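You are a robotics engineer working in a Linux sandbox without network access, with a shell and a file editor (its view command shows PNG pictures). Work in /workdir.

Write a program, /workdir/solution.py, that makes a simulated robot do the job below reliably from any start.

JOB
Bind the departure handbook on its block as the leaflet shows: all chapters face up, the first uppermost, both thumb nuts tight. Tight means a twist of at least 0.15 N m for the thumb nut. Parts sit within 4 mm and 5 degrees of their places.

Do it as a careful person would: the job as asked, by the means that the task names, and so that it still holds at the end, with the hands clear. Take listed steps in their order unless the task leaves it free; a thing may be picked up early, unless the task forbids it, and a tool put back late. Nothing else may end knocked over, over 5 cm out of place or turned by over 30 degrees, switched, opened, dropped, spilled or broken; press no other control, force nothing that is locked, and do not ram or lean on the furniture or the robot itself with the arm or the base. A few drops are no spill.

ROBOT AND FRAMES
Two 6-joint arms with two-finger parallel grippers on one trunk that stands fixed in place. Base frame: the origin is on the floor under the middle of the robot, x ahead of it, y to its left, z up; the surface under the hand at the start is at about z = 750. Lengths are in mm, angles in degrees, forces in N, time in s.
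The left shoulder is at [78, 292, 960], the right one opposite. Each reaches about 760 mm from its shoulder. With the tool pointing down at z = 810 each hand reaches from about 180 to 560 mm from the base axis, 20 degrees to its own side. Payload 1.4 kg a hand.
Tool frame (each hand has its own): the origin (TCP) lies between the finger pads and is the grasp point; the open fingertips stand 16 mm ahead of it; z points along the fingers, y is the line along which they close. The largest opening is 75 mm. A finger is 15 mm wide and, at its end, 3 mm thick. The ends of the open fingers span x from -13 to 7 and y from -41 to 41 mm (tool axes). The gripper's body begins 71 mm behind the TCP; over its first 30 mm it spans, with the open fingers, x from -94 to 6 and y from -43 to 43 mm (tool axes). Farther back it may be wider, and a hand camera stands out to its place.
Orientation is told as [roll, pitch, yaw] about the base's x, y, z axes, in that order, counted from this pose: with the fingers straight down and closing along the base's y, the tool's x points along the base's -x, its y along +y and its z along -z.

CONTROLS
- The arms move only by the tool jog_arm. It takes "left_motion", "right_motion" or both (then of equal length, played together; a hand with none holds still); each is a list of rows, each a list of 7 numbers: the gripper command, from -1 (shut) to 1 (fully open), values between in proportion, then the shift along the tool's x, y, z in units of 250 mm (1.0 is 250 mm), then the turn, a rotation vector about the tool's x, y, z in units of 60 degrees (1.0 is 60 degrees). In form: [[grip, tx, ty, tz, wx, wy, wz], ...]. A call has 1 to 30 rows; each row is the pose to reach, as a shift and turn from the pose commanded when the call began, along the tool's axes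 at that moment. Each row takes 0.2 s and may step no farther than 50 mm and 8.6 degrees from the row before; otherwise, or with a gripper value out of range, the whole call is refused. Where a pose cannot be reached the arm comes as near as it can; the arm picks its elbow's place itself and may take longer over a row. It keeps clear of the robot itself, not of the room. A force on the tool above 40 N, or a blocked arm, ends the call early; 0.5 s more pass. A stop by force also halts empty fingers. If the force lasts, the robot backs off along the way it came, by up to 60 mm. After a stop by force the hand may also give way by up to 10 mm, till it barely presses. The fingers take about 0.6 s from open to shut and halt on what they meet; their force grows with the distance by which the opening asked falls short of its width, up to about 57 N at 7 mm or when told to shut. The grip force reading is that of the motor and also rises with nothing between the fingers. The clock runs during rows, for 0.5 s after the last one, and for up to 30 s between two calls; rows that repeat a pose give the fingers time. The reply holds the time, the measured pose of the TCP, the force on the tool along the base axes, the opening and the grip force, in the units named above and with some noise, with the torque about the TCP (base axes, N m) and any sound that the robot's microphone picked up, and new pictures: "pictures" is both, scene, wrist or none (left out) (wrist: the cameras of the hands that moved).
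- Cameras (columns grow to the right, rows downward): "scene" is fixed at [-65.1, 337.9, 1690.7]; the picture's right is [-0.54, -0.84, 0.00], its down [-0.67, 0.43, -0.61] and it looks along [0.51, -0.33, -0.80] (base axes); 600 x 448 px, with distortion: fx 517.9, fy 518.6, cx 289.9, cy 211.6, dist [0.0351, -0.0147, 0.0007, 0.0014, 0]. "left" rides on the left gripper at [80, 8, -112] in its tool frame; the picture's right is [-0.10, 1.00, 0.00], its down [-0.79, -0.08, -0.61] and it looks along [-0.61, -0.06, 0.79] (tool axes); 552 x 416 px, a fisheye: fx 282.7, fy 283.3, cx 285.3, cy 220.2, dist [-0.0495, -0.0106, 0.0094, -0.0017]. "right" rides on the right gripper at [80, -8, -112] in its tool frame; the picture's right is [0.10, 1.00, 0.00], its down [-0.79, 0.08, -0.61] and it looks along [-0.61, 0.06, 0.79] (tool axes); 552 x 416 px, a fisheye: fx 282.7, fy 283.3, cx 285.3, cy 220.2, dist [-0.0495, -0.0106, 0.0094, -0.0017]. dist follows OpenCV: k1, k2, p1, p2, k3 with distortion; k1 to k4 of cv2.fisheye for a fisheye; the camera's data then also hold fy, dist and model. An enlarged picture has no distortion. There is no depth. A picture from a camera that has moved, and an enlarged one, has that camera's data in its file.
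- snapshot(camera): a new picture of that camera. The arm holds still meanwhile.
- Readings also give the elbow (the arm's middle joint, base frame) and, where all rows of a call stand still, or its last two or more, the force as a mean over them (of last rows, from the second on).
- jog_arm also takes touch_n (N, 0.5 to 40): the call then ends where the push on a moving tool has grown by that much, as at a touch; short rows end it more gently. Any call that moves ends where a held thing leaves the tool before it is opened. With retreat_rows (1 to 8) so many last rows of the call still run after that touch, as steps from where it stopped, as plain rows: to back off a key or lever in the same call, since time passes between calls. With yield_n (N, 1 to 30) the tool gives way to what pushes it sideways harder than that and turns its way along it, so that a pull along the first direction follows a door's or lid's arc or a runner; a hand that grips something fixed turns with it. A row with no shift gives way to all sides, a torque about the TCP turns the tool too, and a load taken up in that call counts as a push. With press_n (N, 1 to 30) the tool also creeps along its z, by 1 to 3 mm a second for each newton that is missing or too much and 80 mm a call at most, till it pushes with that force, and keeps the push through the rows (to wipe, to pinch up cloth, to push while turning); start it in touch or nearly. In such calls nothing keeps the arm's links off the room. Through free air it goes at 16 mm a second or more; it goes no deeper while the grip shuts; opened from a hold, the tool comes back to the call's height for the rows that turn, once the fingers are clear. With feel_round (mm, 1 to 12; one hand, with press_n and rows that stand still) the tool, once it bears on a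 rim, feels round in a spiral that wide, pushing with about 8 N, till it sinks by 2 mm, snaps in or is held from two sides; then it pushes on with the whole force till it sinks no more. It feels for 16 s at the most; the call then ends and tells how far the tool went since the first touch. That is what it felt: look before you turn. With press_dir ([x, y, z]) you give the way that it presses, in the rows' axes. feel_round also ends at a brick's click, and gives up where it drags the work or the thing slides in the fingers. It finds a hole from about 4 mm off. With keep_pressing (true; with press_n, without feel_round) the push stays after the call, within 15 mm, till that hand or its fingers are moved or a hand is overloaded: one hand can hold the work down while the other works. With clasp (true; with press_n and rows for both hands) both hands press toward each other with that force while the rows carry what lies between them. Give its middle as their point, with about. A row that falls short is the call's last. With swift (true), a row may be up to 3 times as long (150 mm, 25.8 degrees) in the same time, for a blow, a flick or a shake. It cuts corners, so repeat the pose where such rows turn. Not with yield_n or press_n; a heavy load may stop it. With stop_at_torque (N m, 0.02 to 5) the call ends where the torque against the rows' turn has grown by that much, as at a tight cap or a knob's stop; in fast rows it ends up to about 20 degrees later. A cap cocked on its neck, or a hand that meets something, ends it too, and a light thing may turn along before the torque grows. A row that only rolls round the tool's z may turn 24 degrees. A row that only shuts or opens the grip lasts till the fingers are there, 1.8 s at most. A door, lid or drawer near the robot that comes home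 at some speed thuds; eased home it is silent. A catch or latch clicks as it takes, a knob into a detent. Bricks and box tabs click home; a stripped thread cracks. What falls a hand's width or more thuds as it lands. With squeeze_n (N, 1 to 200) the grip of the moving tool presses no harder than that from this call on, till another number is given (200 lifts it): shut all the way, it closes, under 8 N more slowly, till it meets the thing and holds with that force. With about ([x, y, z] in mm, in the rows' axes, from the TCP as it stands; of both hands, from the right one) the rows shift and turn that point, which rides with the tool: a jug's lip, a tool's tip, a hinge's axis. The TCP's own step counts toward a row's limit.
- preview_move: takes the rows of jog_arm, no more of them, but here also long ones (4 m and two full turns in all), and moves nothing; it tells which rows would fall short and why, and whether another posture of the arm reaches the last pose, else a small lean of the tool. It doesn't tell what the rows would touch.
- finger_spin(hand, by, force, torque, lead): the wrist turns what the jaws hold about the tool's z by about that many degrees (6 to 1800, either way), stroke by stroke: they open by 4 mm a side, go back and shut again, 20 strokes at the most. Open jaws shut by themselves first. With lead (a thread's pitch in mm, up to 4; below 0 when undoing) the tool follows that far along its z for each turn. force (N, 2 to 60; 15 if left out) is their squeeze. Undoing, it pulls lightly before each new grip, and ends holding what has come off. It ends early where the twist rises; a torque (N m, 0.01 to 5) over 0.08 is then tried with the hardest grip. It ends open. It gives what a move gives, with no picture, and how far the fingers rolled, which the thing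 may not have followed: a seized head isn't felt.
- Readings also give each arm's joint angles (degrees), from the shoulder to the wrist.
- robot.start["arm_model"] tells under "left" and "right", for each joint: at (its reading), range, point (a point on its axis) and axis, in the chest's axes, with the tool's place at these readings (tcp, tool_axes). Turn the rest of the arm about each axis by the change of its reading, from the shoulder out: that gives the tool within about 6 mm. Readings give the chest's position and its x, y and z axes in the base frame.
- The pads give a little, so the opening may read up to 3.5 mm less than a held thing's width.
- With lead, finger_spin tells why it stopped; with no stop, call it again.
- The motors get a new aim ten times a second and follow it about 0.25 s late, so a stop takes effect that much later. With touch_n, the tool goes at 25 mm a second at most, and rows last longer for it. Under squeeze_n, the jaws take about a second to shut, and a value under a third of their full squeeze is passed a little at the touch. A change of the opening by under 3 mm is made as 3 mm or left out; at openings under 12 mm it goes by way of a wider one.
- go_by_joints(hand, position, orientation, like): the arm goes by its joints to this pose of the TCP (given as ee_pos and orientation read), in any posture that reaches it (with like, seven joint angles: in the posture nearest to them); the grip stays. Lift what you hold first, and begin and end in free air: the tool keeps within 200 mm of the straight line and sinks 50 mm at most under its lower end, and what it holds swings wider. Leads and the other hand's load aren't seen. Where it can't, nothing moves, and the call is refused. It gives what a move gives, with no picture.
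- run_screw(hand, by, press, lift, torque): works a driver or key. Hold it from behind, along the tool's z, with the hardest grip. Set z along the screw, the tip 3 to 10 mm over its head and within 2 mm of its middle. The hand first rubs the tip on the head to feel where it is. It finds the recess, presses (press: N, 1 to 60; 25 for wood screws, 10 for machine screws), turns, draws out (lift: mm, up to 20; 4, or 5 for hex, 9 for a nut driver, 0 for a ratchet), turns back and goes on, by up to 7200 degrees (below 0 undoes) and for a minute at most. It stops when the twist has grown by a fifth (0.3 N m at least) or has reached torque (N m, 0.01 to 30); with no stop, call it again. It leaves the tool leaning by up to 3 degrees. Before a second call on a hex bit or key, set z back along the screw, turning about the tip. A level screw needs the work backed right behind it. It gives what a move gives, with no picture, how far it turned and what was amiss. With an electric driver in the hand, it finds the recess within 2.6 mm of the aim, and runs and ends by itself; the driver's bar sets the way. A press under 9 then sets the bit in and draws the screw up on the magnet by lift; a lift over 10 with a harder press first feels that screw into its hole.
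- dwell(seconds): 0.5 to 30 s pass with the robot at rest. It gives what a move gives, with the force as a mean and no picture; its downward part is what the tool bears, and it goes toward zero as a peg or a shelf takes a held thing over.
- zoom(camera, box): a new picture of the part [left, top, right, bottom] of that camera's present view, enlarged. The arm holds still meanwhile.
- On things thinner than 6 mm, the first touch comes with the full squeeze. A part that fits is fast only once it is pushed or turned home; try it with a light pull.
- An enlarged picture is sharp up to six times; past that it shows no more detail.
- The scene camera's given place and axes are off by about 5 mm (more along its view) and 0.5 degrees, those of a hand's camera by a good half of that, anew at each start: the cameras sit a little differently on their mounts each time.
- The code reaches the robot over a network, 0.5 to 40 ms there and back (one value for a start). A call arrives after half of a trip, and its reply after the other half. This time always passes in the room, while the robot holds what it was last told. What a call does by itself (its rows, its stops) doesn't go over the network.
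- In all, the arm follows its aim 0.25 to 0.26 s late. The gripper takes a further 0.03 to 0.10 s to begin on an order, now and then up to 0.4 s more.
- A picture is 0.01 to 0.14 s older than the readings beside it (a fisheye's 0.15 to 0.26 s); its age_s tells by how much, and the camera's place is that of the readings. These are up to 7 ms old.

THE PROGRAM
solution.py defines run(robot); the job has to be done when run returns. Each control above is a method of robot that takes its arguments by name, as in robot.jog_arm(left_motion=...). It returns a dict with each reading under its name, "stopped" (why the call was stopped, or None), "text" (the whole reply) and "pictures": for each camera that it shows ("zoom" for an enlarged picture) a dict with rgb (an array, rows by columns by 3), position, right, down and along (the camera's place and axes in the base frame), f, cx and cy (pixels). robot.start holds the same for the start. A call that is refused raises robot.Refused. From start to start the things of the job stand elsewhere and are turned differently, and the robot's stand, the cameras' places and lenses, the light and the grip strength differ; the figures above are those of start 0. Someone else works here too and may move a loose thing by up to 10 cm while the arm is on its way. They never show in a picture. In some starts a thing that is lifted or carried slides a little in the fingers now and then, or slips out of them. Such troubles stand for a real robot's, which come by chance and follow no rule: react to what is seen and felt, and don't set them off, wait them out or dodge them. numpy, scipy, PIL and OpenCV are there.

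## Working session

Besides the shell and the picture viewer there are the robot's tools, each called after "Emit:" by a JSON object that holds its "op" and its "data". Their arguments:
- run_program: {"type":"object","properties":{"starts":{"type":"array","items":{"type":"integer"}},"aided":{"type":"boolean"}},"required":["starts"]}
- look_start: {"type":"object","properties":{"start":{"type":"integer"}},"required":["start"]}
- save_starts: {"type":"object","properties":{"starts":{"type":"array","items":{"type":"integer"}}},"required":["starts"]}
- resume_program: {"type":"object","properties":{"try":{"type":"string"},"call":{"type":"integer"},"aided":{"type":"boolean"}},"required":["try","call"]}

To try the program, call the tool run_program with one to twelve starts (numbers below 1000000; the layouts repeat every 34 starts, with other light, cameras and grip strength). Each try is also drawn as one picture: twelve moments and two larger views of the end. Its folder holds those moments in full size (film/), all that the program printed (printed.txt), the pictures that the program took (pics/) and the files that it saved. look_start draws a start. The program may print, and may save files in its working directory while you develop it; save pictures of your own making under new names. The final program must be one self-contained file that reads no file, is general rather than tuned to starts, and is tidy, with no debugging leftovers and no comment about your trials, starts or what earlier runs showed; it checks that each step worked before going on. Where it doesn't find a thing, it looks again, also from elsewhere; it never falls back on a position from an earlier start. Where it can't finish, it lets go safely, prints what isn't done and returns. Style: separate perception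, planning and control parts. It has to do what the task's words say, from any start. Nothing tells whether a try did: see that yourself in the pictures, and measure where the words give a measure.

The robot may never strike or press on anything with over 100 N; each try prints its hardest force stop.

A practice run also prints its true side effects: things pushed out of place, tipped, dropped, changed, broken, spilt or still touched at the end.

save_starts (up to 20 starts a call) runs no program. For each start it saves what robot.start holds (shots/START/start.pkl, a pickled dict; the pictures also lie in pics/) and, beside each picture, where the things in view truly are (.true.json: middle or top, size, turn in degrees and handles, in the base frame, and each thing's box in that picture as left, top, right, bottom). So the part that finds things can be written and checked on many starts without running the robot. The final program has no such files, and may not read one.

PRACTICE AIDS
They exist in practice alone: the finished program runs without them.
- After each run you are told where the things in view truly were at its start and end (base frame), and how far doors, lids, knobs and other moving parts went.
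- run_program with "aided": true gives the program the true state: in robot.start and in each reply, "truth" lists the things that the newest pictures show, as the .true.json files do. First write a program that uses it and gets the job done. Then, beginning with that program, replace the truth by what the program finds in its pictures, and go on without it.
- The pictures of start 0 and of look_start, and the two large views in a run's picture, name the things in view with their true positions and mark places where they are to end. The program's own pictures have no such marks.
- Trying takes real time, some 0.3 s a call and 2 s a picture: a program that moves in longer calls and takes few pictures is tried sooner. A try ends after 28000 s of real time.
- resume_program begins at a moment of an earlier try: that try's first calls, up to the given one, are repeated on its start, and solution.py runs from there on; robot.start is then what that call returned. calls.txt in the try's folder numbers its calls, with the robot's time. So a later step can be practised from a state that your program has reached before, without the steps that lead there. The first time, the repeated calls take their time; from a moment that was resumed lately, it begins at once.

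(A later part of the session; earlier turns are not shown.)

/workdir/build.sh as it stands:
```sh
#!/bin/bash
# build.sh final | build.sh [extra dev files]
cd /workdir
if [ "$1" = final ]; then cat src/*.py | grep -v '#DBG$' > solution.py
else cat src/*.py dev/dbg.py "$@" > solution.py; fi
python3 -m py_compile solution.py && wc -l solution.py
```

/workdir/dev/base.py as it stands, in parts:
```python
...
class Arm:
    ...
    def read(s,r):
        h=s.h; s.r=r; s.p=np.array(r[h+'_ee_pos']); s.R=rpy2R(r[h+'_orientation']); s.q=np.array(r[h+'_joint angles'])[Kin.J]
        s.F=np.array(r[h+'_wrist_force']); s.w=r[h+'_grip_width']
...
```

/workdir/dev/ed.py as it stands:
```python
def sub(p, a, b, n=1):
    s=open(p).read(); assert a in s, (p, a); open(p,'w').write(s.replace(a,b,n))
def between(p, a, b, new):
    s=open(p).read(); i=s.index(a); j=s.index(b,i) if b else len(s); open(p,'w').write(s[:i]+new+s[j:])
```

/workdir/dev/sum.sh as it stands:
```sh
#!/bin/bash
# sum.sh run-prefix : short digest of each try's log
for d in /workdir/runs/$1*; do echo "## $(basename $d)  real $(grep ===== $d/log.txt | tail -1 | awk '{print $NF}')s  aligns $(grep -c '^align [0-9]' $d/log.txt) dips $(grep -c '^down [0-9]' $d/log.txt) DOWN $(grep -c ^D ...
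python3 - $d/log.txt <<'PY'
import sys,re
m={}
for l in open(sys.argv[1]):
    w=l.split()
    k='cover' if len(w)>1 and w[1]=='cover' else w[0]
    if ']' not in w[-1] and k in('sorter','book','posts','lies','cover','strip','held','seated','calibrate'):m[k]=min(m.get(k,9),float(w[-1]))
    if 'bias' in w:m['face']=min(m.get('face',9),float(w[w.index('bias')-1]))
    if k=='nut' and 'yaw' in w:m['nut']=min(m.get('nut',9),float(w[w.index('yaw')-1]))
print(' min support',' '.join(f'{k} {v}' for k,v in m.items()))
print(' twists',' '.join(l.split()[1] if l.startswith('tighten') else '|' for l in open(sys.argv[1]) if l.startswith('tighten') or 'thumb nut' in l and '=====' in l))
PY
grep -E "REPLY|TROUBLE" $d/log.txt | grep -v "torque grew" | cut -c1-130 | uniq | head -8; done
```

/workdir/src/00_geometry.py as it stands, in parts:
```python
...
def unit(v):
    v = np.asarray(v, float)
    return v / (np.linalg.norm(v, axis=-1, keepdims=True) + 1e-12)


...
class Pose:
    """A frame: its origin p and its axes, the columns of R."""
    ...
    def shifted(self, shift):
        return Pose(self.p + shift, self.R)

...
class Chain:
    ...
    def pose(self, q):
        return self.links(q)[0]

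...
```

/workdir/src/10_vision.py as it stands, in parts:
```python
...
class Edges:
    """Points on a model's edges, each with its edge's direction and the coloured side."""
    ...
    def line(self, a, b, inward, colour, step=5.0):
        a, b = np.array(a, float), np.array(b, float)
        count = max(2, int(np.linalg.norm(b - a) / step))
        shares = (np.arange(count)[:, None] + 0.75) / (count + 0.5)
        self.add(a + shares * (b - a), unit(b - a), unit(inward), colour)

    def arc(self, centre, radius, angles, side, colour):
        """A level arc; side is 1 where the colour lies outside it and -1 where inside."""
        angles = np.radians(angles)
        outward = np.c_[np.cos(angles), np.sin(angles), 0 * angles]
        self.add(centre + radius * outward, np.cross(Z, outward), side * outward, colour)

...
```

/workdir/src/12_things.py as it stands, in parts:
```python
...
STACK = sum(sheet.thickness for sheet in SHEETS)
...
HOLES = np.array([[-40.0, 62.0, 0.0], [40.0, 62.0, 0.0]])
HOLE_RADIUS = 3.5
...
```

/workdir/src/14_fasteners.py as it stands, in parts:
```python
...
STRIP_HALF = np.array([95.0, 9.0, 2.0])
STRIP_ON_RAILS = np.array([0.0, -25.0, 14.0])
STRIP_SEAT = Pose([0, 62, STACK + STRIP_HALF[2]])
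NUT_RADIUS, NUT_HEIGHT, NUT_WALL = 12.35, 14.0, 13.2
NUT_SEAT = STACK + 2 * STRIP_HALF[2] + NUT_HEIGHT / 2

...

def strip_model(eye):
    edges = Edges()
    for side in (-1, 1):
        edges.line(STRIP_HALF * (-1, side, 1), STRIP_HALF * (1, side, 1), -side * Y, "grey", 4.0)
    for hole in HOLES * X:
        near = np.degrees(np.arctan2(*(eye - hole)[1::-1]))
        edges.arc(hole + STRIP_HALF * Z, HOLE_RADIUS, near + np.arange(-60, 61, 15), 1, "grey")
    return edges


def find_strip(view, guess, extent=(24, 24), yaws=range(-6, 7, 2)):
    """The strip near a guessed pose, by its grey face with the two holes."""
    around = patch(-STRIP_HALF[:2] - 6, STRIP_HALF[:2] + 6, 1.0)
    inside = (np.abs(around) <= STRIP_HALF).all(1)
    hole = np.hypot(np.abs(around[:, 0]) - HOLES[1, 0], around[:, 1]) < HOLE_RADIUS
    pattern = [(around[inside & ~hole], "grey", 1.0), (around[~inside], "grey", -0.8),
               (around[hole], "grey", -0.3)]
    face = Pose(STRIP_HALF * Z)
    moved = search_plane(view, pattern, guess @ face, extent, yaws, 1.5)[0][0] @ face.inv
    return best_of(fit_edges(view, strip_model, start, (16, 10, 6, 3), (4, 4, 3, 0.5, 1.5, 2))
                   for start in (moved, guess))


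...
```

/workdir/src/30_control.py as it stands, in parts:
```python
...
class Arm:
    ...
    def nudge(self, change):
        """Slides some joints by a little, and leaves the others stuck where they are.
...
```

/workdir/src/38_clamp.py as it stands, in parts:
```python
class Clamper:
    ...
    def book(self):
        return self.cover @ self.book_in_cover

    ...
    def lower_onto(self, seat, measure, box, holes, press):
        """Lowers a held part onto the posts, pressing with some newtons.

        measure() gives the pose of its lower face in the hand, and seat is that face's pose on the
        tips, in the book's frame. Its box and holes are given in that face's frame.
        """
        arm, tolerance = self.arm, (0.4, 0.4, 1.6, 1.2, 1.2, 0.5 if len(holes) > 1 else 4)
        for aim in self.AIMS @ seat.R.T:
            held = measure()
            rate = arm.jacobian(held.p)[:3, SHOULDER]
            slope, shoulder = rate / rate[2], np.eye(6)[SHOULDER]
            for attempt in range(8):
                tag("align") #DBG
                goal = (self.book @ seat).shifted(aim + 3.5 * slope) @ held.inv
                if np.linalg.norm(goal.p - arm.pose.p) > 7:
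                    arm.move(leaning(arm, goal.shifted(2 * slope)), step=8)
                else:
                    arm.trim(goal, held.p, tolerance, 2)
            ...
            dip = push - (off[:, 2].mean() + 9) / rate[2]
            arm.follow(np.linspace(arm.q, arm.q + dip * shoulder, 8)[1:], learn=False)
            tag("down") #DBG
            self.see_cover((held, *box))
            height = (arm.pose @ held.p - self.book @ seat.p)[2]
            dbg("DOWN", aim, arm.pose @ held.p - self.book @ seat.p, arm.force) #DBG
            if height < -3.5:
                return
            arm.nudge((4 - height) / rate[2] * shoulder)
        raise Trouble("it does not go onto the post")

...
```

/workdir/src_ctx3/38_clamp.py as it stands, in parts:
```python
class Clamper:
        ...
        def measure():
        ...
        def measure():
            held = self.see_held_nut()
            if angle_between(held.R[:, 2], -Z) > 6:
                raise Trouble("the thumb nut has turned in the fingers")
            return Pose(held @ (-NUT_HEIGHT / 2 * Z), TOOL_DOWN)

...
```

```bash
cd /workdir && cp -r src src_039 && python3 - <<'EOF'
exec(open('dev/ed.py').read())
f='src/14_fasteners.py'
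sub(f,'''STRIP_SEAT = Pose([0, 62, STACK + STRIP_HALF[2]])
''','''STRIP_SEAT = Pose([0, 62, STACK + STRIP_HALF[2]])
GLARE = 0.13    # bright steel seems to reach that far beyond its edges
''')
between(f,'def strip_model','def find_strip(','''def strip_model(eye):
    edges, corner = Edges(), STRIP_HALF + GLARE * Y
    for side in (-1, 1):
        edges.line(corner * (-1, side, 1), corner * (1, side, 1), -side * Y, "grey", 4.0)
    for hole in HOLES * X:
        near_rim = np.degrees(np.arctan2(*(eye - hole)[1::-1])) + np.arange(-80, 81, 10)
        edges.arc(hole + corner * Z, HOLE_RADIUS - GLARE, near_rim, 1, "grey")
    return edges


''')
f='src/38_clamp.py'
sub(f,'''        for aim in self.AIMS @ seat.R.T:
            held = measure()
''','''        drift = np.zeros(3)
        for offset in self.AIMS @ seat.R.T:
            held, aim = measure(), offset + drift
''')
sub(f,'''            arm.nudge((4 - height) / rate[2] * shoulder)
''','''            # A part that stops too high lies farther from the camera than it seemed to.
            drift = np.clip(height, 0, 4) * unit(self.eye.last.pose.p - arm.pose.p) * (1, 1, 0)
            arm.nudge((4 - min(height, 0)) / rate[2] * shoulder)
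''')
EOF
./build.sh && awk 'length>100 && !/#DBG$/' src/*.py
```

```text
2092 solution.py
```

```bash
cd /workdir && python3 - <<'EOF'
exec(open('dev/ed.py').read())
f='src/38_clamp.py'
sub(f,'''        drift = np.zeros(3)
        for offset in self.AIMS @ seat.R.T:
            held, aim = measure(), offset + drift
''','''        for aim in self.AIMS @ seat.R.T:
            held = measure()
''')
sub(f,'''            # A part that stops too high lies farther from the camera than it seemed to.
            drift = np.clip(height, 0, 4) * unit(self.eye.last.pose.p - arm.pose.p) * (1, 1, 0)
            arm.nudge((4 - min(height, 0)) / rate[2] * shoulder)
''','''            arm.nudge((4 - min(height, 0)) / rate[2] * shoulder)
            # A part that stops too high is farther from the camera than it seems.
            to_camera = unit(self.book.inv @ self.eye.last.pose.p - seat.p)
            seat = seat.shifted(0.6 * np.clip(height, 0, 3) * to_camera)
''')
EOF
./build.sh && awk 'length>100 && !/#DBG$/' src/*.py; diff src_039/38_clamp.py src/38_clamp.py
python3 - <<'EOF'
used=set(range(34))|set(range(35,40))|{41,43,45,48,49,58,60,61,64,65,66,69,79,83,88,89,95,99,100,102,108,110,112,114,115,118,124,125,127}|set(range(51,56))
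for L in (28,29,2,32,21,7,1,3,15,27,18,33):
    print(L,[n for n in range(L,300,34) if n not in used][:4])
EOF
```

```text
2092 solution.py
116c116,119
<             arm.nudge((4 - height) / rate[2] * shoulder)
---
>             arm.nudge((4 - min(height, 0)) / rate[2] * shoulder)
>             # A part that stops too high is farther from the camera than it seems.
>             to_camera = unit(self.book.inv @ self.eye.last.pose.p - seat.p)
>             seat = seat.shifted(0.6 * np.clip(height, 0, 3) * to_camera)
28 [62, 96, 130, 164]
29 [63, 97, 131, 165]
2 [70, 104, 138, 172]
32 [134, 168, 202, 236]
21 [123, 157, 191, 225]
7 [75, 109, 143, 177]
1 [103, 137, 171, 205]
3 [71, 105, 139, 173]
15 [117, 151, 185, 219]
27 [129, 163, 197, 231]
18 [86, 120, 154, 188]
33 [67, 101, 135, 169]
```

Emit:
{"op": "run_program", "data": {"starts": [62,63,70,134,123,75,103,71,117,129,86,67]}}

```text
start 62: the program ran to its end; ended at 899 s after 501 calls; force stops 0; side effects: none; picture: runs/040_start62/film.png
truly, at the start (base frame, mm): daily life chapter middle [401.0, -339.0, 835.0], turned 135.0 degrees; enrolment chapter middle [395.0, -219.0, 835.0], turned 124.0 degrees; insurance chapter middle [404.0, -399.0, 835.0], turned 109.0 degrees; bank chapter middle [398.0, -279.0, 835.0], turned 93.0 degrees; housing chapter middle [393.0, -189.0, 835.0], turned 76.0 degrees; flight chapter middle [402.0, -369.0, 835.0], turned 62.0 degrees; visa chapter middle [396.0, -249.0, 835.0], turned 51.0 degrees; front cover middle [399.0, -309.0, 830.0], turned 93.0 degrees; clamping strip middle [389.0, 293.0, 772.0], turned -100.0 degrees; thumb nut middle [493.0, 323.0, 765.0], turned 100.0 degrees; thumb nut middle [349.0, 349.0, 765.0], turned -168.0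 degrees; back cover middle [408.0, 119.0, 835.0], turned -90.0 degrees; binding block middle [408.0, 120.0, 782.0], turned -90.0 degrees; chapter sorter middle [399.0, -294.0, 778.0], turned -87.0 degrees; fastener board middle [394.0, 318.0, 760.0], turned -100.0 degrees
truly, at the end (base frame, mm): daily life chapter middle [406.0, 114.0, 815.0], turned -91.0 degrees; enrolment chapter middle [406.0, 114.0, 819.0], turned -91.0 degrees; insurance chapter middle [406.0, 114.0, 823.0], turned -91.0 degrees; bank chapter middle [406.0, 114.0, 827.0], turned -91.0 degrees; housing chapter middle [406.0, 114.0, 831.0], turned -91.0 degrees; flight chapter middle [406.0, 114.0, 835.0], turned -91.0 degrees; visa chapter middle [406.0, 114.0, 839.0], turned -91.0 degrees; front cover middle [406.0, 119.0, 842.0], turned -91.0 degrees; clamping strip middle [409.0, 181.0, 846.0], turned -91.0 degrees; thumb nut middle [448.0, 181.0, 855.0], turned 1.0 degrees; thumb nut middle [368.0, 181.0, 855.0], turned 166.0 degrees; back cover middle [408.0, 119.0, 835.0], turned -90.0 degrees; binding block middle [408.0, 120.0, 782.0], turned -90.0 degrees; chapter sorter middle [399.0, -294.0, 778.0], turned -87.0 degrees; fastener board middle [394.0, 318.0, 760.0], turned -100.0 degrees
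The handbook is bound.

start 63: the program ran to its end; ended at 909 s after 510 calls; force stops 0; side effects: none; picture: runs/040_start63/film.png
truly, at the start (base frame, mm): daily life chapter middle [508.0, -291.0, 835.0], turned 151.0 degrees; enrolment chapter middle [468.0, -178.0, 835.0], turned 140.0 degrees; insurance chapter middle [528.0, -348.0, 835.0], turned 126.0 degrees; bank chapter middle [488.0, -235.0, 835.0], turned 109.0 degrees; housing chapter middle [458.0, -150.0, 835.0], turned 93.0 degrees; flight chapter middle [518.0, -319.0, 835.0], turned 79.0 degrees; visa chapter middle [478.0, -206.0, 835.0], turned 68.0 degrees; front cover middle [498.0, -263.0, 830.0], turned 109.0 degrees; clamping strip middle [448.0, 350.0, 772.0], turned -84.0 degrees; thumb nut middle [568.0, 291.0, 757.0], turned 171.0 degrees; thumb nut middle [419.0, 424.0, 765.0], turned -119.0 degrees; back cover middle [458.0, 169.0, 835.0], turned -90.0 degrees; binding block middle [458.0, 170.0, 782.0], turned -90.0 degrees; chapter sorter middle [493.0, -249.0, 778.0], turned -71.0 degrees; fastener board middle [446.0, 375.0, 760.0], turned -84.0 degrees
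truly, at the end (base frame, mm): daily life chapter middle [457.0, 164.0, 815.0], turned -90.0 degrees; enrolment chapter middle [456.0, 163.0, 819.0], turned -91.0 degrees; insurance chapter middle [457.0, 164.0, 823.0], turned -91.0 degrees; bank chapter middle [457.0, 164.0, 827.0], turned -91.0 degrees; housing chapter middle [456.0, 163.0, 831.0], turned -91.0 degrees; flight chapter middle [456.0, 164.0, 835.0], turned -91.0 degrees; visa chapter middle [456.0, 163.0, 839.0], turned -91.0 degrees; front cover middle [456.0, 169.0, 842.0], turned -91.0 degrees; clamping strip middle [459.0, 231.0, 846.0], turned -91.0 degrees; thumb nut middle [499.0, 231.0, 855.0], turned 96.0 degrees; thumb nut middle [419.0, 231.0, 855.0], turned -127.0 degrees; back cover middle [458.0, 169.0, 835.0], turned -90.0 degrees; binding block middle [458.0, 170.0, 782.0], turned -90.0 degrees; chapter sorter middle [493.0, -249.0, 778.0], turned -71.0 degrees; fastener board middle [446.0, 375.0, 760.0], turned -84.0 degrees
The handbook is bound.

start 70: the program ran to its end; ended at 945 s after 545 calls; force stops 0; side effects: none; picture: runs/040_start70/film.png
truly, at the start (base frame, mm): daily life chapter middle [374.0, -243.0, 835.0], turned 132.0 degrees; enrolment chapter middle [374.0, -123.0, 835.0], turned 121.0 degrees; insurance chapter middle [374.0, -303.0, 835.0], turned 106.0 degrees; bank chapter middle [374.0, -183.0, 835.0], turned 90.0 degrees; housing chapter middle [374.0, -93.0, 835.0], turned 73.0 degrees; flight chapter middle [374.0, -273.0, 835.0], turned 59.0 degrees; visa chapter middle [374.0, -153.0, 835.0], turned 48.0 degrees; front cover middle [374.0, -213.0, 830.0], turned 90.0 degrees; clamping strip middle [444.0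, 408.0, 772.0], turned -100.0 degrees; thumb nut middle [308.0, 403.0, 757.0], turned -158.0 degrees; thumb nut middle [442.0, 341.0, 757.0], turned -45.0 degrees; back cover middle [408.0, 219.0, 835.0], turned -90.0 degrees; binding block middle [408.0, 220.0, 782.0], turned -90.0 degrees; chapter sorter middle [374.0, -199.0, 778.0], turned -90.0 degrees; fastener board middle [448.0, 432.0, 760.0], turned -100.0 degrees
truly, at the end (base frame, mm): daily life chapter middle [408.0, 214.0, 815.0], turned -90.0 degrees; enrolment chapter middle [406.0, 214.0, 819.0], turned -91.0 degrees; insurance chapter middle [406.0, 214.0, 823.0], turned -91.0 degrees; bank chapter middle [407.0, 214.0, 827.0], turned -91.0 degrees; housing chapter middle [407.0, 214.0, 831.0], turned -91.0 degrees; flight chapter middle [406.0, 214.0, 835.0], turned -91.0 degrees; visa chapter middle [406.0, 213.0, 839.0], turned -91.0 degrees; front cover middle [406.0, 219.0, 842.0], turned -92.0 degrees; clamping strip middle [408.0, 280.0, 846.0], turned -91.0 degrees; thumb nut middle [449.0, 281.0, 855.0], turned -156.0 degrees; thumb nut middle [369.0, 281.0, 855.0], turned -87.0 degrees; back cover middle [408.0, 219.0, 835.0], turned -91.0 degrees; binding block middle [408.0, 220.0, 782.0], turned -90.0 degrees; chapter sorter middle [374.0, -199.0, 778.0], turned -90.0 degrees; fastener board middle [448.0, 432.0, 760.0], turned -100.0 degrees
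Could not put on the daily life chapter at try 1: the right arm was stopped: stopped in row 6 (right hand): the held thing left the tool; the commanded pose is now the measured one
The handbook is bound.

start 134: the program ran to its end; ended at 1032 s after 591 calls; force stops 0; side effects: none; picture: runs/040_start134/film.png
truly, at the start (base frame, mm): daily life chapter middle [429.0, -289.0, 835.0], turned 131.0 degrees; enrolment chapter middle [431.0, -169.0, 835.0], turned 120.0 degrees; insurance chapter middle [428.0, -348.0, 835.0], turned 106.0 degrees; bank chapter middle [430.0, -229.0, 835.0], turned 89.0 degrees; housing chapter middle [432.0, -139.0, 835.0], turned 72.0 degrees; flight chapter middle [429.0, -319.0, 835.0], turned 58.0 degrees; visa chapter middle [431.0, -199.0, 835.0], turned 47.0 degrees; front cover middle [430.0, -259.0, 830.0], turned 89.0 degrees; clamping strip middle [491.0, 361.0, 772.0], turned -123.0 degrees; thumb nut middle [387.0, 385.0, 762.0], turned -32.0 degrees; thumb nut middle [563.0, 419.0, 762.0], turned -108.0 degrees; back cover middle [458.0, 169.0, 835.0], turned -90.0 degrees; binding block middle [458.0, 170.0, 782.0], turned -90.0 degrees; chapter sorter middle [430.0, -244.0, 778.0], turned -91.0 degrees
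truly, at the end (base frame, mm): daily life chapter middle [456.0, 164.0, 815.0], turned -91.0 degrees; enrolment chapter middle [456.0, 163.0, 819.0], turned -91.0 degrees; insurance chapter middle [456.0, 163.0, 823.0], turned -91.0 degrees; bank chapter middle [456.0, 164.0, 827.0], turned -91.0 degrees; housing chapter middle [456.0, 164.0, 831.0], turned -91.0 degrees; flight chapter middle [456.0, 164.0, 835.0], turned -91.0 degrees; visa chapter middle [456.0, 164.0, 839.0], turned -91.0 degrees; front cover middle [456.0, 169.0, 842.0], turned -92.0 degrees; clamping strip middle [459.0, 231.0, 846.0], turned -90.0 degrees; thumb nut middle [498.0, 230.0, 855.0], turned -86.0 degrees; thumb nut middle [418.0, 231.0, 855.0], turned -160.0 degrees; back cover middle [458.0, 169.0, 835.0], turned -90.0 degrees; binding block middle [458.0, 170.0, 782.0], turned -90.0 degrees; chapter sorter middle [430.0, -244.0, 778.0], turned -91.0 degrees; fastener board middle [505.0, 382.0, 760.0], turned -123.0 degrees
The handbook is bound.

start 123: the program ran to its end; ended at 1154 s after 673 calls; force stops 0; side effects: none; picture: runs/040_start123/film.png
truly, at the start (base frame, mm): daily life chapter middle [482.0, -243.0, 835.0], turned 125.0 degrees; enrolment chapter middle [496.0, -123.0, 835.0], turned 114.0 degrees; insurance chapter middle [475.0, -302.0, 835.0], turned 100.0 degrees; bank chapter middle [489.0, -183.0, 835.0], turned 83.0 degrees; housing chapter middle [499.0, -94.0, 835.0], turned 67.0 degrees; flight chapter middle [478.0, -272.0, 835.0], turned 53.0 degrees; visa chapter middle [492.0, -153.0, 835.0], turned 42.0 degrees; front cover middle [485.0, -213.0, 830.0], turned 83.0 degrees; clamping strip middle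 [548.0, 373.0, 772.0], turned -89.0 degrees; thumb nut middle [448.0, 426.0, 765.0], turned -140.0 degrees; thumb nut middle [620.0, 468.0, 757.0], turned -60.0 degrees; fastener board middle [548.0, 398.0, 760.0], turned -89.0 degrees; back cover middle [508.0, 219.0, 835.0], turned -90.0 degrees; chapter sorter middle [487.0, -198.0, 778.0], turned -97.0 degrees; binding block middle [508.0, 220.0, 782.0], turned -90.0 degrees
truly, at the end (base frame, mm): daily life chapter middle [506.0, 214.0, 815.0], turned -91.0 degrees; enrolment chapter middle [506.0, 214.0, 819.0], turned -91.0 degrees; insurance chapter middle [506.0, 214.0, 823.0], turned -91.0 degrees; bank chapter middle [506.0, 214.0, 827.0], turned -91.0 degrees; housing chapter middle [506.0, 214.0, 831.0], turned -91.0 degrees; flight chapter middle [506.0, 214.0, 835.0], turned -91.0 degrees; visa chapter middle [505.0, 213.0, 839.0], turned -91.0 degrees; front cover middle [505.0, 219.0, 842.0], turned -92.0 degrees; clamping strip middle [509.0, 280.0, 846.0], turned -90.0 degrees; thumb nut middle [468.0, 281.0, 855.0], turned 152.0 degrees; thumb nut middle [548.0, 281.0, 855.0], turned -23.0 degrees; back cover middle [508.0, 219.0, 835.0], turned -90.0 degrees; binding block middle [508.0, 220.0, 782.0], turned -90.0 degrees; chapter sorter middle [487.0, -198.0, 778.0], turned -97.0 degrees; fastener board middle [547.0, 398.0, 760.0], turned -89.0 degrees
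The handbook is bound.

start 75: the program ran to its end; ended at 833 s after 476 calls; force stops 0; side effects: none; picture: runs/040_start75/film.png
truly, at the start (base frame, mm): daily life chapter middle [392.0, -295.0, 835.0], turned 130.0 degrees; enrolment chapter middle [396.0, -175.0, 835.0], turned 119.0 degrees; insurance chapter middle [391.0, -355.0, 835.0], turned 105.0 degrees; bank chapter middle [394.0, -235.0, 835.0], turned 88.0 degrees; housing chapter middle [396.0, -145.0, 835.0], turned 72.0 degrees; flight chapter middle [392.0, -325.0, 835.0], turned 58.0 degrees; visa chapter middle [395.0, -205.0, 835.0], turned 47.0 degrees; front cover middle [393.0, -265.0, 830.0], turned 88.0 degrees; clamping strip middle [441.0, 316.0, 772.0], turned -100.0 degrees; thumb nut middle [371.0, 430.0, 757.0], turned 98.0 degrees; thumb nut middle [461.0, 428.0, 757.0], turned -19.0 degrees; back cover middle [408.0, 169.0, 835.0], turned -90.0 degrees; binding block middle [408.0, 170.0, 782.0], turned -90.0 degrees; chapter sorter middle [394.0, -251.0, 778.0], turned -92.0 degrees; fastener board middle [446.0, 341.0, 760.0], turned -100.0 degrees
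truly, at the end (base frame, mm): daily life chapter middle [406.0, 164.0, 815.0], turned -91.0 degrees; enrolment chapter middle [406.0, 164.0, 819.0], turned -91.0 degrees; insurance chapter middle [406.0, 164.0, 823.0], turned -91.0 degrees; bank chapter middle [406.0, 164.0, 827.0], turned -91.0 degrees; housing chapter middle [406.0, 164.0, 831.0], turned -91.0 degrees; flight chapter middle [406.0, 164.0, 835.0], turned -91.0 degrees; visa chapter middle [406.0, 164.0, 839.0], turned -91.0 degrees; front cover middle [405.0, 169.0, 842.0], turned -92.0 degrees; clamping strip middle [408.0, 231.0, 846.0], turned -90.0 degrees; thumb nut middle [448.0, 231.0, 855.0], turned 58.0 degrees; thumb nut middle [368.0, 231.0, 855.0], turned -5.0 degrees; back cover middle [408.0, 169.0, 835.0], turned -90.0 degrees; binding block middle [408.0, 170.0, 782.0], turned -90.0 degrees; chapter sorter middle [394.0, -251.0, 778.0], turned -92.0 degrees; fastener board middle [446.0, 341.0, 760.0], turned -100.0 degrees
The handbook is bound.

start 103: the program ran to its end; ended at 913 s after 503 calls; force stops 0; side effects: none; picture: runs/040_start103/film.png
truly, at the start (base frame, mm): daily life chapter middle [439.0, -242.0, 835.0], turned 122.0 degrees; enrolment chapter middle [460.0, -123.0, 835.0], turned 111.0 degrees; insurance chapter middle [429.0, -301.0, 835.0], turned 97.0 degrees; bank chapter middle [449.0, -183.0, 835.0], turned 80.0 degrees; housing chapter middle [465.0, -94.0, 835.0], turned 64.0 degrees; flight chapter middle [434.0, -271.0, 835.0], turned 49.0 degrees; visa chapter middle [454.0, -153.0, 835.0], turned 38.0 degrees; front cover middle [444.0, -212.0, 830.0], turned 80.0 degrees; clamping strip middle [460.0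, 369.0, 772.0], turned -99.0 degrees; thumb nut middle [531.0, 429.0, 765.0], turned 46.0 degrees; thumb nut middle [563.0, 478.0, 757.0], turned -178.0 degrees; back cover middle [458.0, 219.0, 835.0], turned -90.0 degrees; binding block middle [458.0, 220.0, 782.0], turned -90.0 degrees; chapter sorter middle [447.0, -198.0, 778.0], turned -100.0 degrees; fastener board middle [463.0, 394.0, 760.0], turned -99.0 degrees
truly, at the end (base frame, mm): daily life chapter middle [457.0, 214.0, 815.0], turned -90.0 degrees; enrolment chapter middle [456.0, 214.0, 819.0], turned -91.0 degrees; insurance chapter middle [456.0, 214.0, 823.0], turned -91.0 degrees; bank chapter middle [457.0, 214.0, 827.0], turned -91.0 degrees; housing chapter middle [456.0, 214.0, 831.0], turned -91.0 degrees; flight chapter middle [456.0, 214.0, 835.0], turned -91.0 degrees; visa chapter middle [457.0, 214.0, 839.0], turned -91.0 degrees; front cover middle [456.0, 219.0, 842.0], turned -92.0 degrees; clamping strip middle [459.0, 280.0, 846.0], turned -91.0 degrees; thumb nut middle [499.0, 280.0, 855.0], turned -27.0 degrees; thumb nut middle [419.0, 281.0, 855.0], turned 95.0 degrees; back cover middle [458.0, 219.0, 835.0], turned -90.0 degrees; binding block middle [458.0, 220.0, 782.0], turned -90.0 degrees; chapter sorter middle [447.0, -198.0, 778.0], turned -100.0 degrees; fastener board middle [463.0, 394.0, 760.0], turned -99.0 degrees
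Could not put on the insurance chapter at try 1: the right arm was stopped: stopped in row 6 (right hand): the held thing left the tool; the commanded pose is now the measured one
The handbook is bound.

start 71: the program ran to its end; ended at 904 s after 517 calls; force stops 0; side effects: none; picture: runs/040_start71/film.png
truly, at the start (base frame, mm): daily life chapter middle [397.0, -349.0, 835.0], turned 122.0 degrees; enrolment chapter middle [418.0, -230.0, 835.0], turned 111.0 degrees; insurance chapter middle [386.0, -408.0, 835.0], turned 97.0 degrees; bank chapter middle [407.0, -290.0, 835.0], turned 80.0 degrees; housing chapter middle [423.0, -201.0, 835.0], turned 63.0 degrees; flight chapter middle [392.0, -378.0, 835.0], turned 49.0 degrees; visa chapter middle [412.0, -260.0, 835.0], turned 38.0 degrees; front cover middle [402.0, -319.0, 830.0], turned 80.0 degrees; clamping strip middle [429.0, 274.0, 772.0], turned -95.0 degrees; thumb nut middle [352.0, 379.0, 757.0], turned -149.0 degrees; thumb nut middle [497.0, 376.0, 757.0], turned -158.0 degrees; fastener board middle [431.0, 299.0, 760.0], turned -95.0 degrees; back cover middle [408.0, 119.0, 835.0], turned -90.0 degrees; binding block middle [408.0, 120.0, 782.0], turned -90.0 degrees; chapter sorter middle [405.0, -305.0, 778.0], turned -100.0 degrees
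truly, at the end (base frame, mm): daily life chapter middle [406.0, 113.0, 815.0], turned -91.0 degrees; enrolment chapter middle [407.0, 114.0, 819.0], turned -91.0 degrees; insurance chapter middle [406.0, 113.0, 823.0], turned -91.0 degrees; bank chapter middle [406.0, 114.0, 827.0], turned -91.0 degrees; housing chapter middle [407.0, 114.0, 831.0], turned -91.0 degrees; flight chapter middle [406.0, 113.0, 835.0], turned -91.0 degrees; visa chapter middle [406.0, 113.0, 839.0], turned -91.0 degrees; front cover middle [406.0, 119.0, 842.0], turned -92.0 degrees; clamping strip middle [409.0, 180.0, 846.0], turned -90.0 degrees; thumb nut middle [448.0, 180.0, 855.0], turned 138.0 degrees; thumb nut middle [368.0, 181.0, 855.0], turned 168.0 degrees; back cover middle [408.0, 119.0, 835.0], turned -90.0 degrees; binding block middle [408.0, 120.0, 782.0], turned -90.0 degrees; chapter sorter middle [405.0, -305.0, 778.0], turned -100.0 degrees; fastener board middle [431.0, 299.0, 760.0], turned -95.0 degrees
Could not put on the visa chapter at try 1: the right arm was stopped: stopped in row 6 (right hand): the held thing left the tool; the commanded pose is now the measured one
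The handbook is bound.

start 117: the program ran to its end; ended at 940 s after 540 calls; force stops 0; side effects: none; picture: runs/040_start117/film.png
truly, at the start (base frame, mm): daily life chapter middle [406.0, -395.0, 835.0], turned 119.0 degrees; enrolment chapter middle [432.0, -278.0, 835.0], turned 108.0 degrees; insurance chapter middle [393.0, -454.0, 835.0], turned 94.0 degrees; bank chapter middle [419.0, -337.0, 835.0], turned 77.0 degrees; housing chapter middle [439.0, -249.0, 835.0], turned 61.0 degrees; flight chapter middle [399.0, -425.0, 835.0], turned 47.0 degrees; visa chapter middle [426.0, -308.0, 835.0], turned 36.0 degrees; front cover middle [413.0, -366.0, 830.0], turned 77.0 degrees; clamping strip middle [416.0, 261.0, 772.0], turned -102.0 degrees; thumb nut middle [434.0, 191.0, 757.0], turned -62.0 degrees; thumb nut middle [504.0, 284.0, 765.0], turned -170.0 degrees; fastener board middle [421.0, 286.0, 760.0], turned -102.0 degrees; back cover middle [408.0, 69.0, 835.0], turned -90.0 degrees; binding block middle [408.0, 70.0, 782.0], turned -90.0 degrees; chapter sorter middle [416.0, -352.0, 778.0], turned -103.0 degrees
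truly, at the end (base frame, mm): daily life chapter middle [406.0, 63.0, 815.0], turned -91.0 degrees; enrolment chapter middle [406.0, 64.0, 819.0], turned -91.0 degrees; insurance chapter middle [406.0, 64.0, 823.0], turned -91.0 degrees; bank chapter middle [406.0, 64.0, 827.0], turned -91.0 degrees; housing chapter middle [406.0, 64.0, 831.0], turned -91.0 degrees; flight chapter middle [406.0, 64.0, 835.0], turned -91.0 degrees; visa chapter middle [406.0, 64.0, 839.0], turned -91.0 degrees; front cover middle [407.0, 68.0, 842.0], turned -91.0 degrees; clamping strip middle [409.0, 131.0, 846.0], turned -90.0 degrees; thumb nut middle [368.0, 131.0, 855.0], turned -166.0 degrees; thumb nut middle [448.0, 131.0, 855.0], turned 112.0 degrees; back cover middle [408.0, 69.0, 835.0], turned -90.0 degrees; binding block middle [408.0, 70.0, 782.0], turned -90.0 degrees; chapter sorter middle [416.0, -352.0, 778.0], turned -103.0 degrees; fastener board middle [421.0, 286.0, 760.0], turned -102.0 degrees
The handbook is bound.

start 129: the program ran to its end; ended at 958 s after 557 calls; force stops 0; side effects: none; picture: runs/040_start129/film.png
truly, at the start (base frame, mm): daily life chapter middle [416.0, -336.0, 835.0], turned 136.0 degrees; enrolment chapter middle [407.0, -217.0, 835.0], turned 125.0 degrees; insurance chapter middle [421.0, -396.0, 835.0], turned 111.0 degrees; bank chapter middle [412.0, -276.0, 835.0], turned 95.0 degrees; housing chapter middle [404.0, -187.0, 835.0], turned 78.0 degrees; flight chapter middle [419.0, -366.0, 835.0], turned 64.0 degrees; visa chapter middle [409.0, -246.0, 835.0], turned 53.0 degrees; front cover middle [414.0, -306.0, 830.0], turned 95.0 degrees; clamping strip middle [395.0, 304.0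, 772.0], turned -92.0 degrees; thumb nut middle [346.0, 340.0, 765.0], turned 178.0 degrees; thumb nut middle [320.0, 243.0, 757.0], turned 98.0 degrees; back cover middle [408.0, 119.0, 835.0], turned -90.0 degrees; binding block middle [408.0, 120.0, 782.0], turned -90.0 degrees; chapter sorter middle [413.0, -292.0, 778.0], turned -85.0 degrees; fastener board middle [396.0, 329.0, 760.0], turned -92.0 degrees
truly, at the end (base frame, mm): daily life chapter middle [407.0, 113.0, 815.0], turned -91.0 degrees; enrolment chapter middle [406.0, 114.0, 819.0], turned -91.0 degrees; insurance chapter middle [406.0, 114.0, 823.0], turned -91.0 degrees; bank chapter middle [407.0, 114.0, 827.0], turned -91.0 degrees; housing chapter middle [406.0, 114.0, 831.0], turned -91.0 degrees; flight chapter middle [407.0, 114.0, 835.0], turned -91.0 degrees; visa chapter middle [406.0, 114.0, 839.0], turned -91.0 degrees; front cover middle [406.0, 119.0, 842.0], turned -91.0 degrees; clamping strip middle [409.0, 180.0, 846.0], turned -90.0 degrees; thumb nut middle [369.0, 181.0, 855.0], turned 123.0 degrees; thumb nut middle [449.0, 181.0, 855.0], turned 15.0 degrees; back cover middle [408.0, 119.0, 835.0], turned -90.0 degrees; binding block middle [408.0, 120.0, 782.0], turned -90.0 degrees; chapter sorter middle [413.0, -292.0, 778.0], turned -85.0 degrees; fastener board middle [396.0, 329.0, 760.0], turned -92.0 degrees
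Could not put on the enrolment chapter at try 1: the right arm was stopped: stopped in row 6 (right hand): the held thing left the tool; the commanded pose is now the measured one
Could not screw on the far thumb nut at try 1: the thumb nut is not where it was seen
The handbook is bound.

start 86: the program ran to its end; ended at 1094 s after 613 calls; force stops 0; side effects: none; picture: runs/040_start86/film.png
truly, at the start (base frame, mm): daily life chapter middle [490.0, -295.0, 835.0], turned 120.0 degrees; enrolment chapter middle [514.0, -177.0, 835.0], turned 109.0 degrees; insurance chapter middle [478.0, -354.0, 835.0], turned 95.0 degrees; bank chapter middle [502.0, -236.0, 835.0], turned 79.0 degrees; housing chapter middle [520.0, -148.0, 835.0], turned 62.0 degrees; flight chapter middle [484.0, -324.0, 835.0], turned 48.0 degrees; visa chapter middle [508.0, -207.0, 835.0], turned 37.0 degrees; front cover middle [496.0, -265.0, 830.0], turned 79.0 degrees; clamping strip middle [572.0, 355.0, 772.0], turned -62.0 degrees; thumb nut middle [453.0, 350.0, 762.0], turned -50.0 degrees; thumb nut middle [605.0, 416.0, 765.0], turned 24.0 degrees; back cover middle [508.0, 169.0, 835.0], turned -90.0 degrees; binding block middle [508.0, 170.0, 782.0], turned -90.0 degrees; chapter sorter middle [499.0, -251.0, 778.0], turned -101.0 degrees; fastener board middle [561.0, 377.0, 760.0], turned -62.0 degrees
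truly, at the end (base frame, mm): daily life chapter middle [506.0, 164.0, 815.0], turned -91.0 degrees; enrolment chapter middle [505.0, 164.0, 819.0], turned -91.0 degrees; insurance chapter middle [506.0, 165.0, 823.0], turned -91.0 degrees; bank chapter middle [506.0, 165.0, 827.0], turned -91.0 degrees; housing chapter middle [506.0, 165.0, 831.0], turned -90.0 degrees; flight chapter middle [506.0, 165.0, 835.0], turned -91.0 degrees; visa chapter middle [506.0, 164.0, 839.0], turned -91.0 degrees; front cover middle [505.0, 169.0, 842.0], turned -91.0 degrees; clamping strip middle [508.0, 231.0, 846.0], turned -90.0 degrees; thumb nut middle [467.0, 232.0, 855.0], turned -90.0 degrees; thumb nut middle [547.0, 231.0, 855.0], turned -145.0 degrees; back cover middle [507.0, 169.0, 835.0], turned -90.0 degrees; binding block middle [508.0, 170.0, 782.0], turned -90.0 degrees; chapter sorter middle [499.0, -251.0, 778.0], turned -101.0 degrees; fastener board middle [561.0, 377.0, 760.0], turned -62.0 degrees
Could not put on the visa chapter at try 1: the right arm was stopped: stopped in row 7 (right hand): the held thing left the tool; the commanded pose is now the measured one
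Could not put on the visa chapter at try 2: the right arm was stopped: stopped in row 6 (right hand): the held thing left the tool; the commanded pose is now the measured one
The handbook is bound.

start 67: the program ran to its end; ended at 1058 s after 611 calls; force stops 0; side effects: none; picture: runs/040_start67/film.png
truly, at the start (base frame, mm): daily life chapter middle [529.0, -338.0, 835.0], turned 142.0 degrees; enrolment chapter middle [509.0, -220.0, 835.0], turned 131.0 degrees; insurance chapter middle [540.0, -397.0, 835.0], turned 116.0 degrees; bank chapter middle [519.0, -279.0, 835.0], turned 100.0 degrees; housing chapter middle [504.0, -190.0, 835.0], turned 83.0 degrees; flight chapter middle [535.0, -368.0, 835.0], turned 69.0 degrees; visa chapter middle [514.0, -249.0, 835.0], turned 58.0 degrees; front cover middle [524.0, -308.0, 830.0], turned 100.0 degrees; clamping strip middle [549.0, 292.0, 772.0], turned -101.0 degrees; thumb nut middle [549.0, 332.0, 765.0], turned 7.0 degrees; thumb nut middle [623.0, 367.0, 762.0], turned -78.0 degrees; back cover middle [508.0, 119.0, 835.0], turned -90.0 degrees; binding block middle [508.0, 120.0, 782.0], turned -90.0 degrees; fastener board middle [554.0, 317.0, 760.0], turned -101.0 degrees; chapter sorter middle [522.0, -294.0, 778.0], turned -80.0 degrees
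truly, at the end (base frame, mm): daily life chapter middle [506.0, 114.0, 815.0], turned -91.0 degrees; enrolment chapter middle [506.0, 114.0, 819.0], turned -91.0 degrees; insurance chapter middle [506.0, 114.0, 823.0], turned -91.0 degrees; bank chapter middle [506.0, 114.0, 827.0], turned -91.0 degrees; housing chapter middle [506.0, 114.0, 831.0], turned -91.0 degrees; flight chapter middle [506.0, 113.0, 835.0], turned -91.0 degrees; visa chapter middle [506.0, 113.0, 839.0], turned -91.0 degrees; front cover middle [506.0, 119.0, 842.0], turned -92.0 degrees; clamping strip middle [508.0, 181.0, 846.0], turned -91.0 degrees; thumb nut middle [468.0, 181.0, 855.0], turned -55.0 degrees; thumb nut middle [548.0, 180.0, 855.0], turned 136.0 degrees; back cover middle [508.0, 119.0, 835.0], turned -90.0 degrees; binding block middle [508.0, 120.0, 782.0], turned -90.0 degrees; chapter sorter middle [522.0, -294.0, 778.0], turned -80.0 degrees; fastener board middle [554.0, 317.0, 760.0], turned -101.0 degrees
The handbook is bound.
```

```bash
cd /workdir && cp -r src src_040 && dev/sum.sh 040; grep -h "^strip lies" runs/040_*/log.txt
```

```text
## 040_start103  real 1751s  aligns 12 dips 8 DOWN 3 strokes 21
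 min support calibrate 0.94 sorter 0.73 book 0.99 posts 0.84 face 0.73 lies 0.0 strip 0.98 cover 0.74 held 0.9 nut 0.91 seated 0.95
 twists | 0.25 0.22 0.32 | 0.25 0.23 | 0.14 0.22 0.15 0.28 0.12 0.18 0.29
REPLY 120.8 stopped in row 6 (right hand): the held thing left the tool; the commanded pose is now the measured one
TROUBLE the right arm was stopped: stopped in row 6 (right hand): the held thing left the tool; the commanded pose is now the meas
## 040_start117  real 1796s  aligns 26 dips 8 DOWN 5 strokes 21
 min support calibrate 0.94 sorter 0.83 book 0.91 posts 0.77 face 0.89 lies 0.75 strip 0.9 cover 0.72 held 0.84 nut 0.95 seated 0.94
 twists | 0.19 0.31 | 0.24 0.34 | 0.19 0.22 0.27 0.36 0.2 0.27 0.28
## 040_start123  real 2181s  aligns 24 dips 8 DOWN 7 strokes 23
 min support calibrate 0.91 sorter 0.69 book 0.99 posts 0.79 face 0.71 lies 0.86 strip 0.96 cover 0.73 held 0.89 nut 0.94 seated 0.89
 twists | 0.15 0.15 0.18 0.2 0.22 0.27 0.21 0.26 0.26 | 0.21 0.28 | 0.1 0.09 0.26 0.46 0.25 0.25
REPLY 4.8 head pan, tilt: [4.6, 54.9]
REPLY 11.4 head pan, tilt: [4.6, 54.9]
REPLY 16.7 head pan, tilt: [4.6, 54.9]
REPLY 17.6 head pan, tilt: [4.6, 54.9]
REPLY 19.6 head pan, tilt: [4.6, 54.9]
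REPLY 22.4 head pan, tilt: [4.6, 54.9]
REPLY 23.9 head pan, tilt: [4.6, 54.9]
REPLY 25.4 head pan, tilt: [4.6, 54.9]
## 040_start129  real 1864s  aligns 29 dips 8 DOWN 4 strokes 20
 min support calibrate 0.91 sorter 0.71 book 0.97 posts 0.73 face 0.89 lies 0.0 strip 0.91 cover 0.72 held 0.85 nut 0.95 seated 0.94
 twists | 0.16 0.18 0.25 0.3 | 0.01 0.15 0.22 0.25 0.4 | 0.09 0.14 0.22 0.33 0.25 0.33
REPLY 76.7 stopped in row 6 (right hand): the held thing left the tool; the commanded pose is now the measured one
TROUBLE the right arm was stopped: stopped in row 6 (right hand): the held thing left the tool; the commanded pose is now the meas
TROUBLE the thumb nut is not where it was seen
## 040_start134  real 1946s  aligns 44 dips 8 DOWN 3 strokes 21
 min support calibrate 0.83 sorter 0.58 book 0.96 posts 0.8 face 0.9 lies 0.89 strip 0.93 cover 0.74 held 0.94 nut 0.97 seated 0.97
 twists | 0.16 0.26 0.24 | 0.14 0.2 0.26 0.36 | 0.08 0.09 0.17 0.24 0.47 0.22 0.29
## 040_start62  real 1678s  aligns 20 dips 8 DOWN 3 strokes 20
 min support calibrate 0.91 sorter 0.76 book 0.97 posts 0.82 face 0.76 lies 0.85 strip 0.91 cover 0.71 held 0.9 nut 0.91 seated 0.91
 twists | 0.28 | 0.18 0.3 | 0.15 0.19 0.24 0.28 0.06 0.14 0.15 0.19 0.27 0.32
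## 040_start63  real 1789s  aligns 19 dips 8 DOWN 4 strokes 21
 min support calibrate 0.93 sorter 0.74 book 0.97 posts 0.83 face 0.92 lies 0.7 strip 0.89 cover 0.76 held 0.77 nut 0.94 seated 0.93
 twists | 0.19 0.25 0.37 | 0.27 0.24 | 0.21 0.22 0.31 0.18 0.28
## 040_start67  real 1964s  aligns 26 dips 9 DOWN 5 strokes 25
 min support calibrate 0.9 sorter 0.65 book 0.97 posts 0.82 face 0.88 lies 0.78 strip 0.91 cover 0.73 held 0.81 nut 0.92 seated 0.96
 twists | 0.18 0.2 0.25 0.28 | 0.18 0.26 0.18 0.22 0.35 | 0.01 0.19 0.19 0.34 0.22 0.26
## 040_start70  real 1837s  aligns 28 dips 8 DOWN 4 strokes 20
 min support calibrate 0.9 sorter 0.75 book 0.97 posts 0.84 lies 0.0 face 0.91 strip 0.94 cover 0.76 held 0.89 nut 0.93 seated 0.93
 twists | 0.16 0.24 0.31 | 0.25 0.28 | 0.15 0.16 0.27 0.22 0.26
REPLY 35.7 stopped in row 6 (right hand): the held thing left the tool; the commanded pose is now the measured one
TROUBLE the right arm was stopped: stopped in row 6 (right hand): the held thing left the tool; the commanded pose is now the meas
## 040_start71  real 1750s  aligns 24 dips 8 DOWN 3 strokes 20
 min support calibrate 0.88 sorter 0.87 book 0.99 posts 0.84 face 0.92 lies 0.0 strip 0.97 cover 0.74 held 0.86 nut 0.96 seated 0.93
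 twists | 0.21 0.21 0.38 | 0.15 0.28 | 0.2 0.25 0.27 0.23 0.19 0.33
REPLY 302.9 stopped in row 6 (right hand): the held thing left the tool; the commanded pose is now the measured one
TROUBLE the right arm was stopped: stopped in row 6 (right hand): the held thing left the tool; the commanded pose is now the meas
## 040_start75  real 1629s  aligns 16 dips 8 DOWN 3 strokes 20
 min support calibrate 0.91 sorter 0.78 book 0.97 posts 0.85 face 0.92 lies 0.9 strip 0.98 cover 0.75 held 0.87 nut 0.99 seated 0.92
 twists | 0.19 0.16 0.2 0.38 | 0.05 0.01 0.2 0.3 | 0.26 0.32 0.27 0.21 0.3
## 040_start86  real 2028s  aligns 22 dips 8 DOWN 3 strokes 24
 min support calibrate 0.92 sorter 0.67 book 0.97 posts 0.85 face 0.87 lies 0.0 strip 0.87 cover 0.72 held 0.88 nut 0.96 seated 0.94
 twists | 0.18 0.25 0.28 | 0.0 0.17 0.21 0.31 | 0.11 0.14 0.24 0.35 0.15 0.15 0.13 0.29
REPLY 295.0 stopped in row 7 (right hand): the held thing left the tool; the commanded pose is now the measured one
TROUBLE the right arm was stopped: stopped in row 7 (right hand): the held thing left the tool; the commanded pose is now the meas
REPLY 314.7 stopped in row 6 (right hand): the held thing left the tool; the commanded pose is now the measured one
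TROUBLE the right arm was stopped: stopped in row 6 (right hand): the held thing left the tool; the commanded pose is now the meas
strip lies [0.3 -1.4 -0.1] [-0. -0.1 0.4] 0.98
strip lies [1.2 0.3 -0.6] [0. 0.1 0.3] 0.9
strip lies [0.5 -0.9 1. ] [-0. 0.3 0.6] 0.96
strip lies [-0.8 -0.6 1.4] [-0. 0.2 0.5] 0.91
strip lies [-0.6 0. 0.7] [-0. -0. 0.6] 0.93
strip lies [1.2 1.3 0.1] [0. 0.1 0. ] 0.91
strip lies [-0.1 -1.5 0. ] [0. 0. 0.2] 0.89
strip lies [0.5 0.1 -0.9] [0. -0.2 -0.2] 0.91
strip lies [1.6 -0.3 -1.3] [0. -0. 0.2] 0.94
strip lies [-0.2 -0.8 0.2] [-0. -0.1 0.7] 0.97
strip lies [1.1 -1.3 -0.8] [0. 0.1 1. ] 0.98
strip lies [0.9 -0.1 -0. ] [-0. -0.2 0.4] 0.87
```

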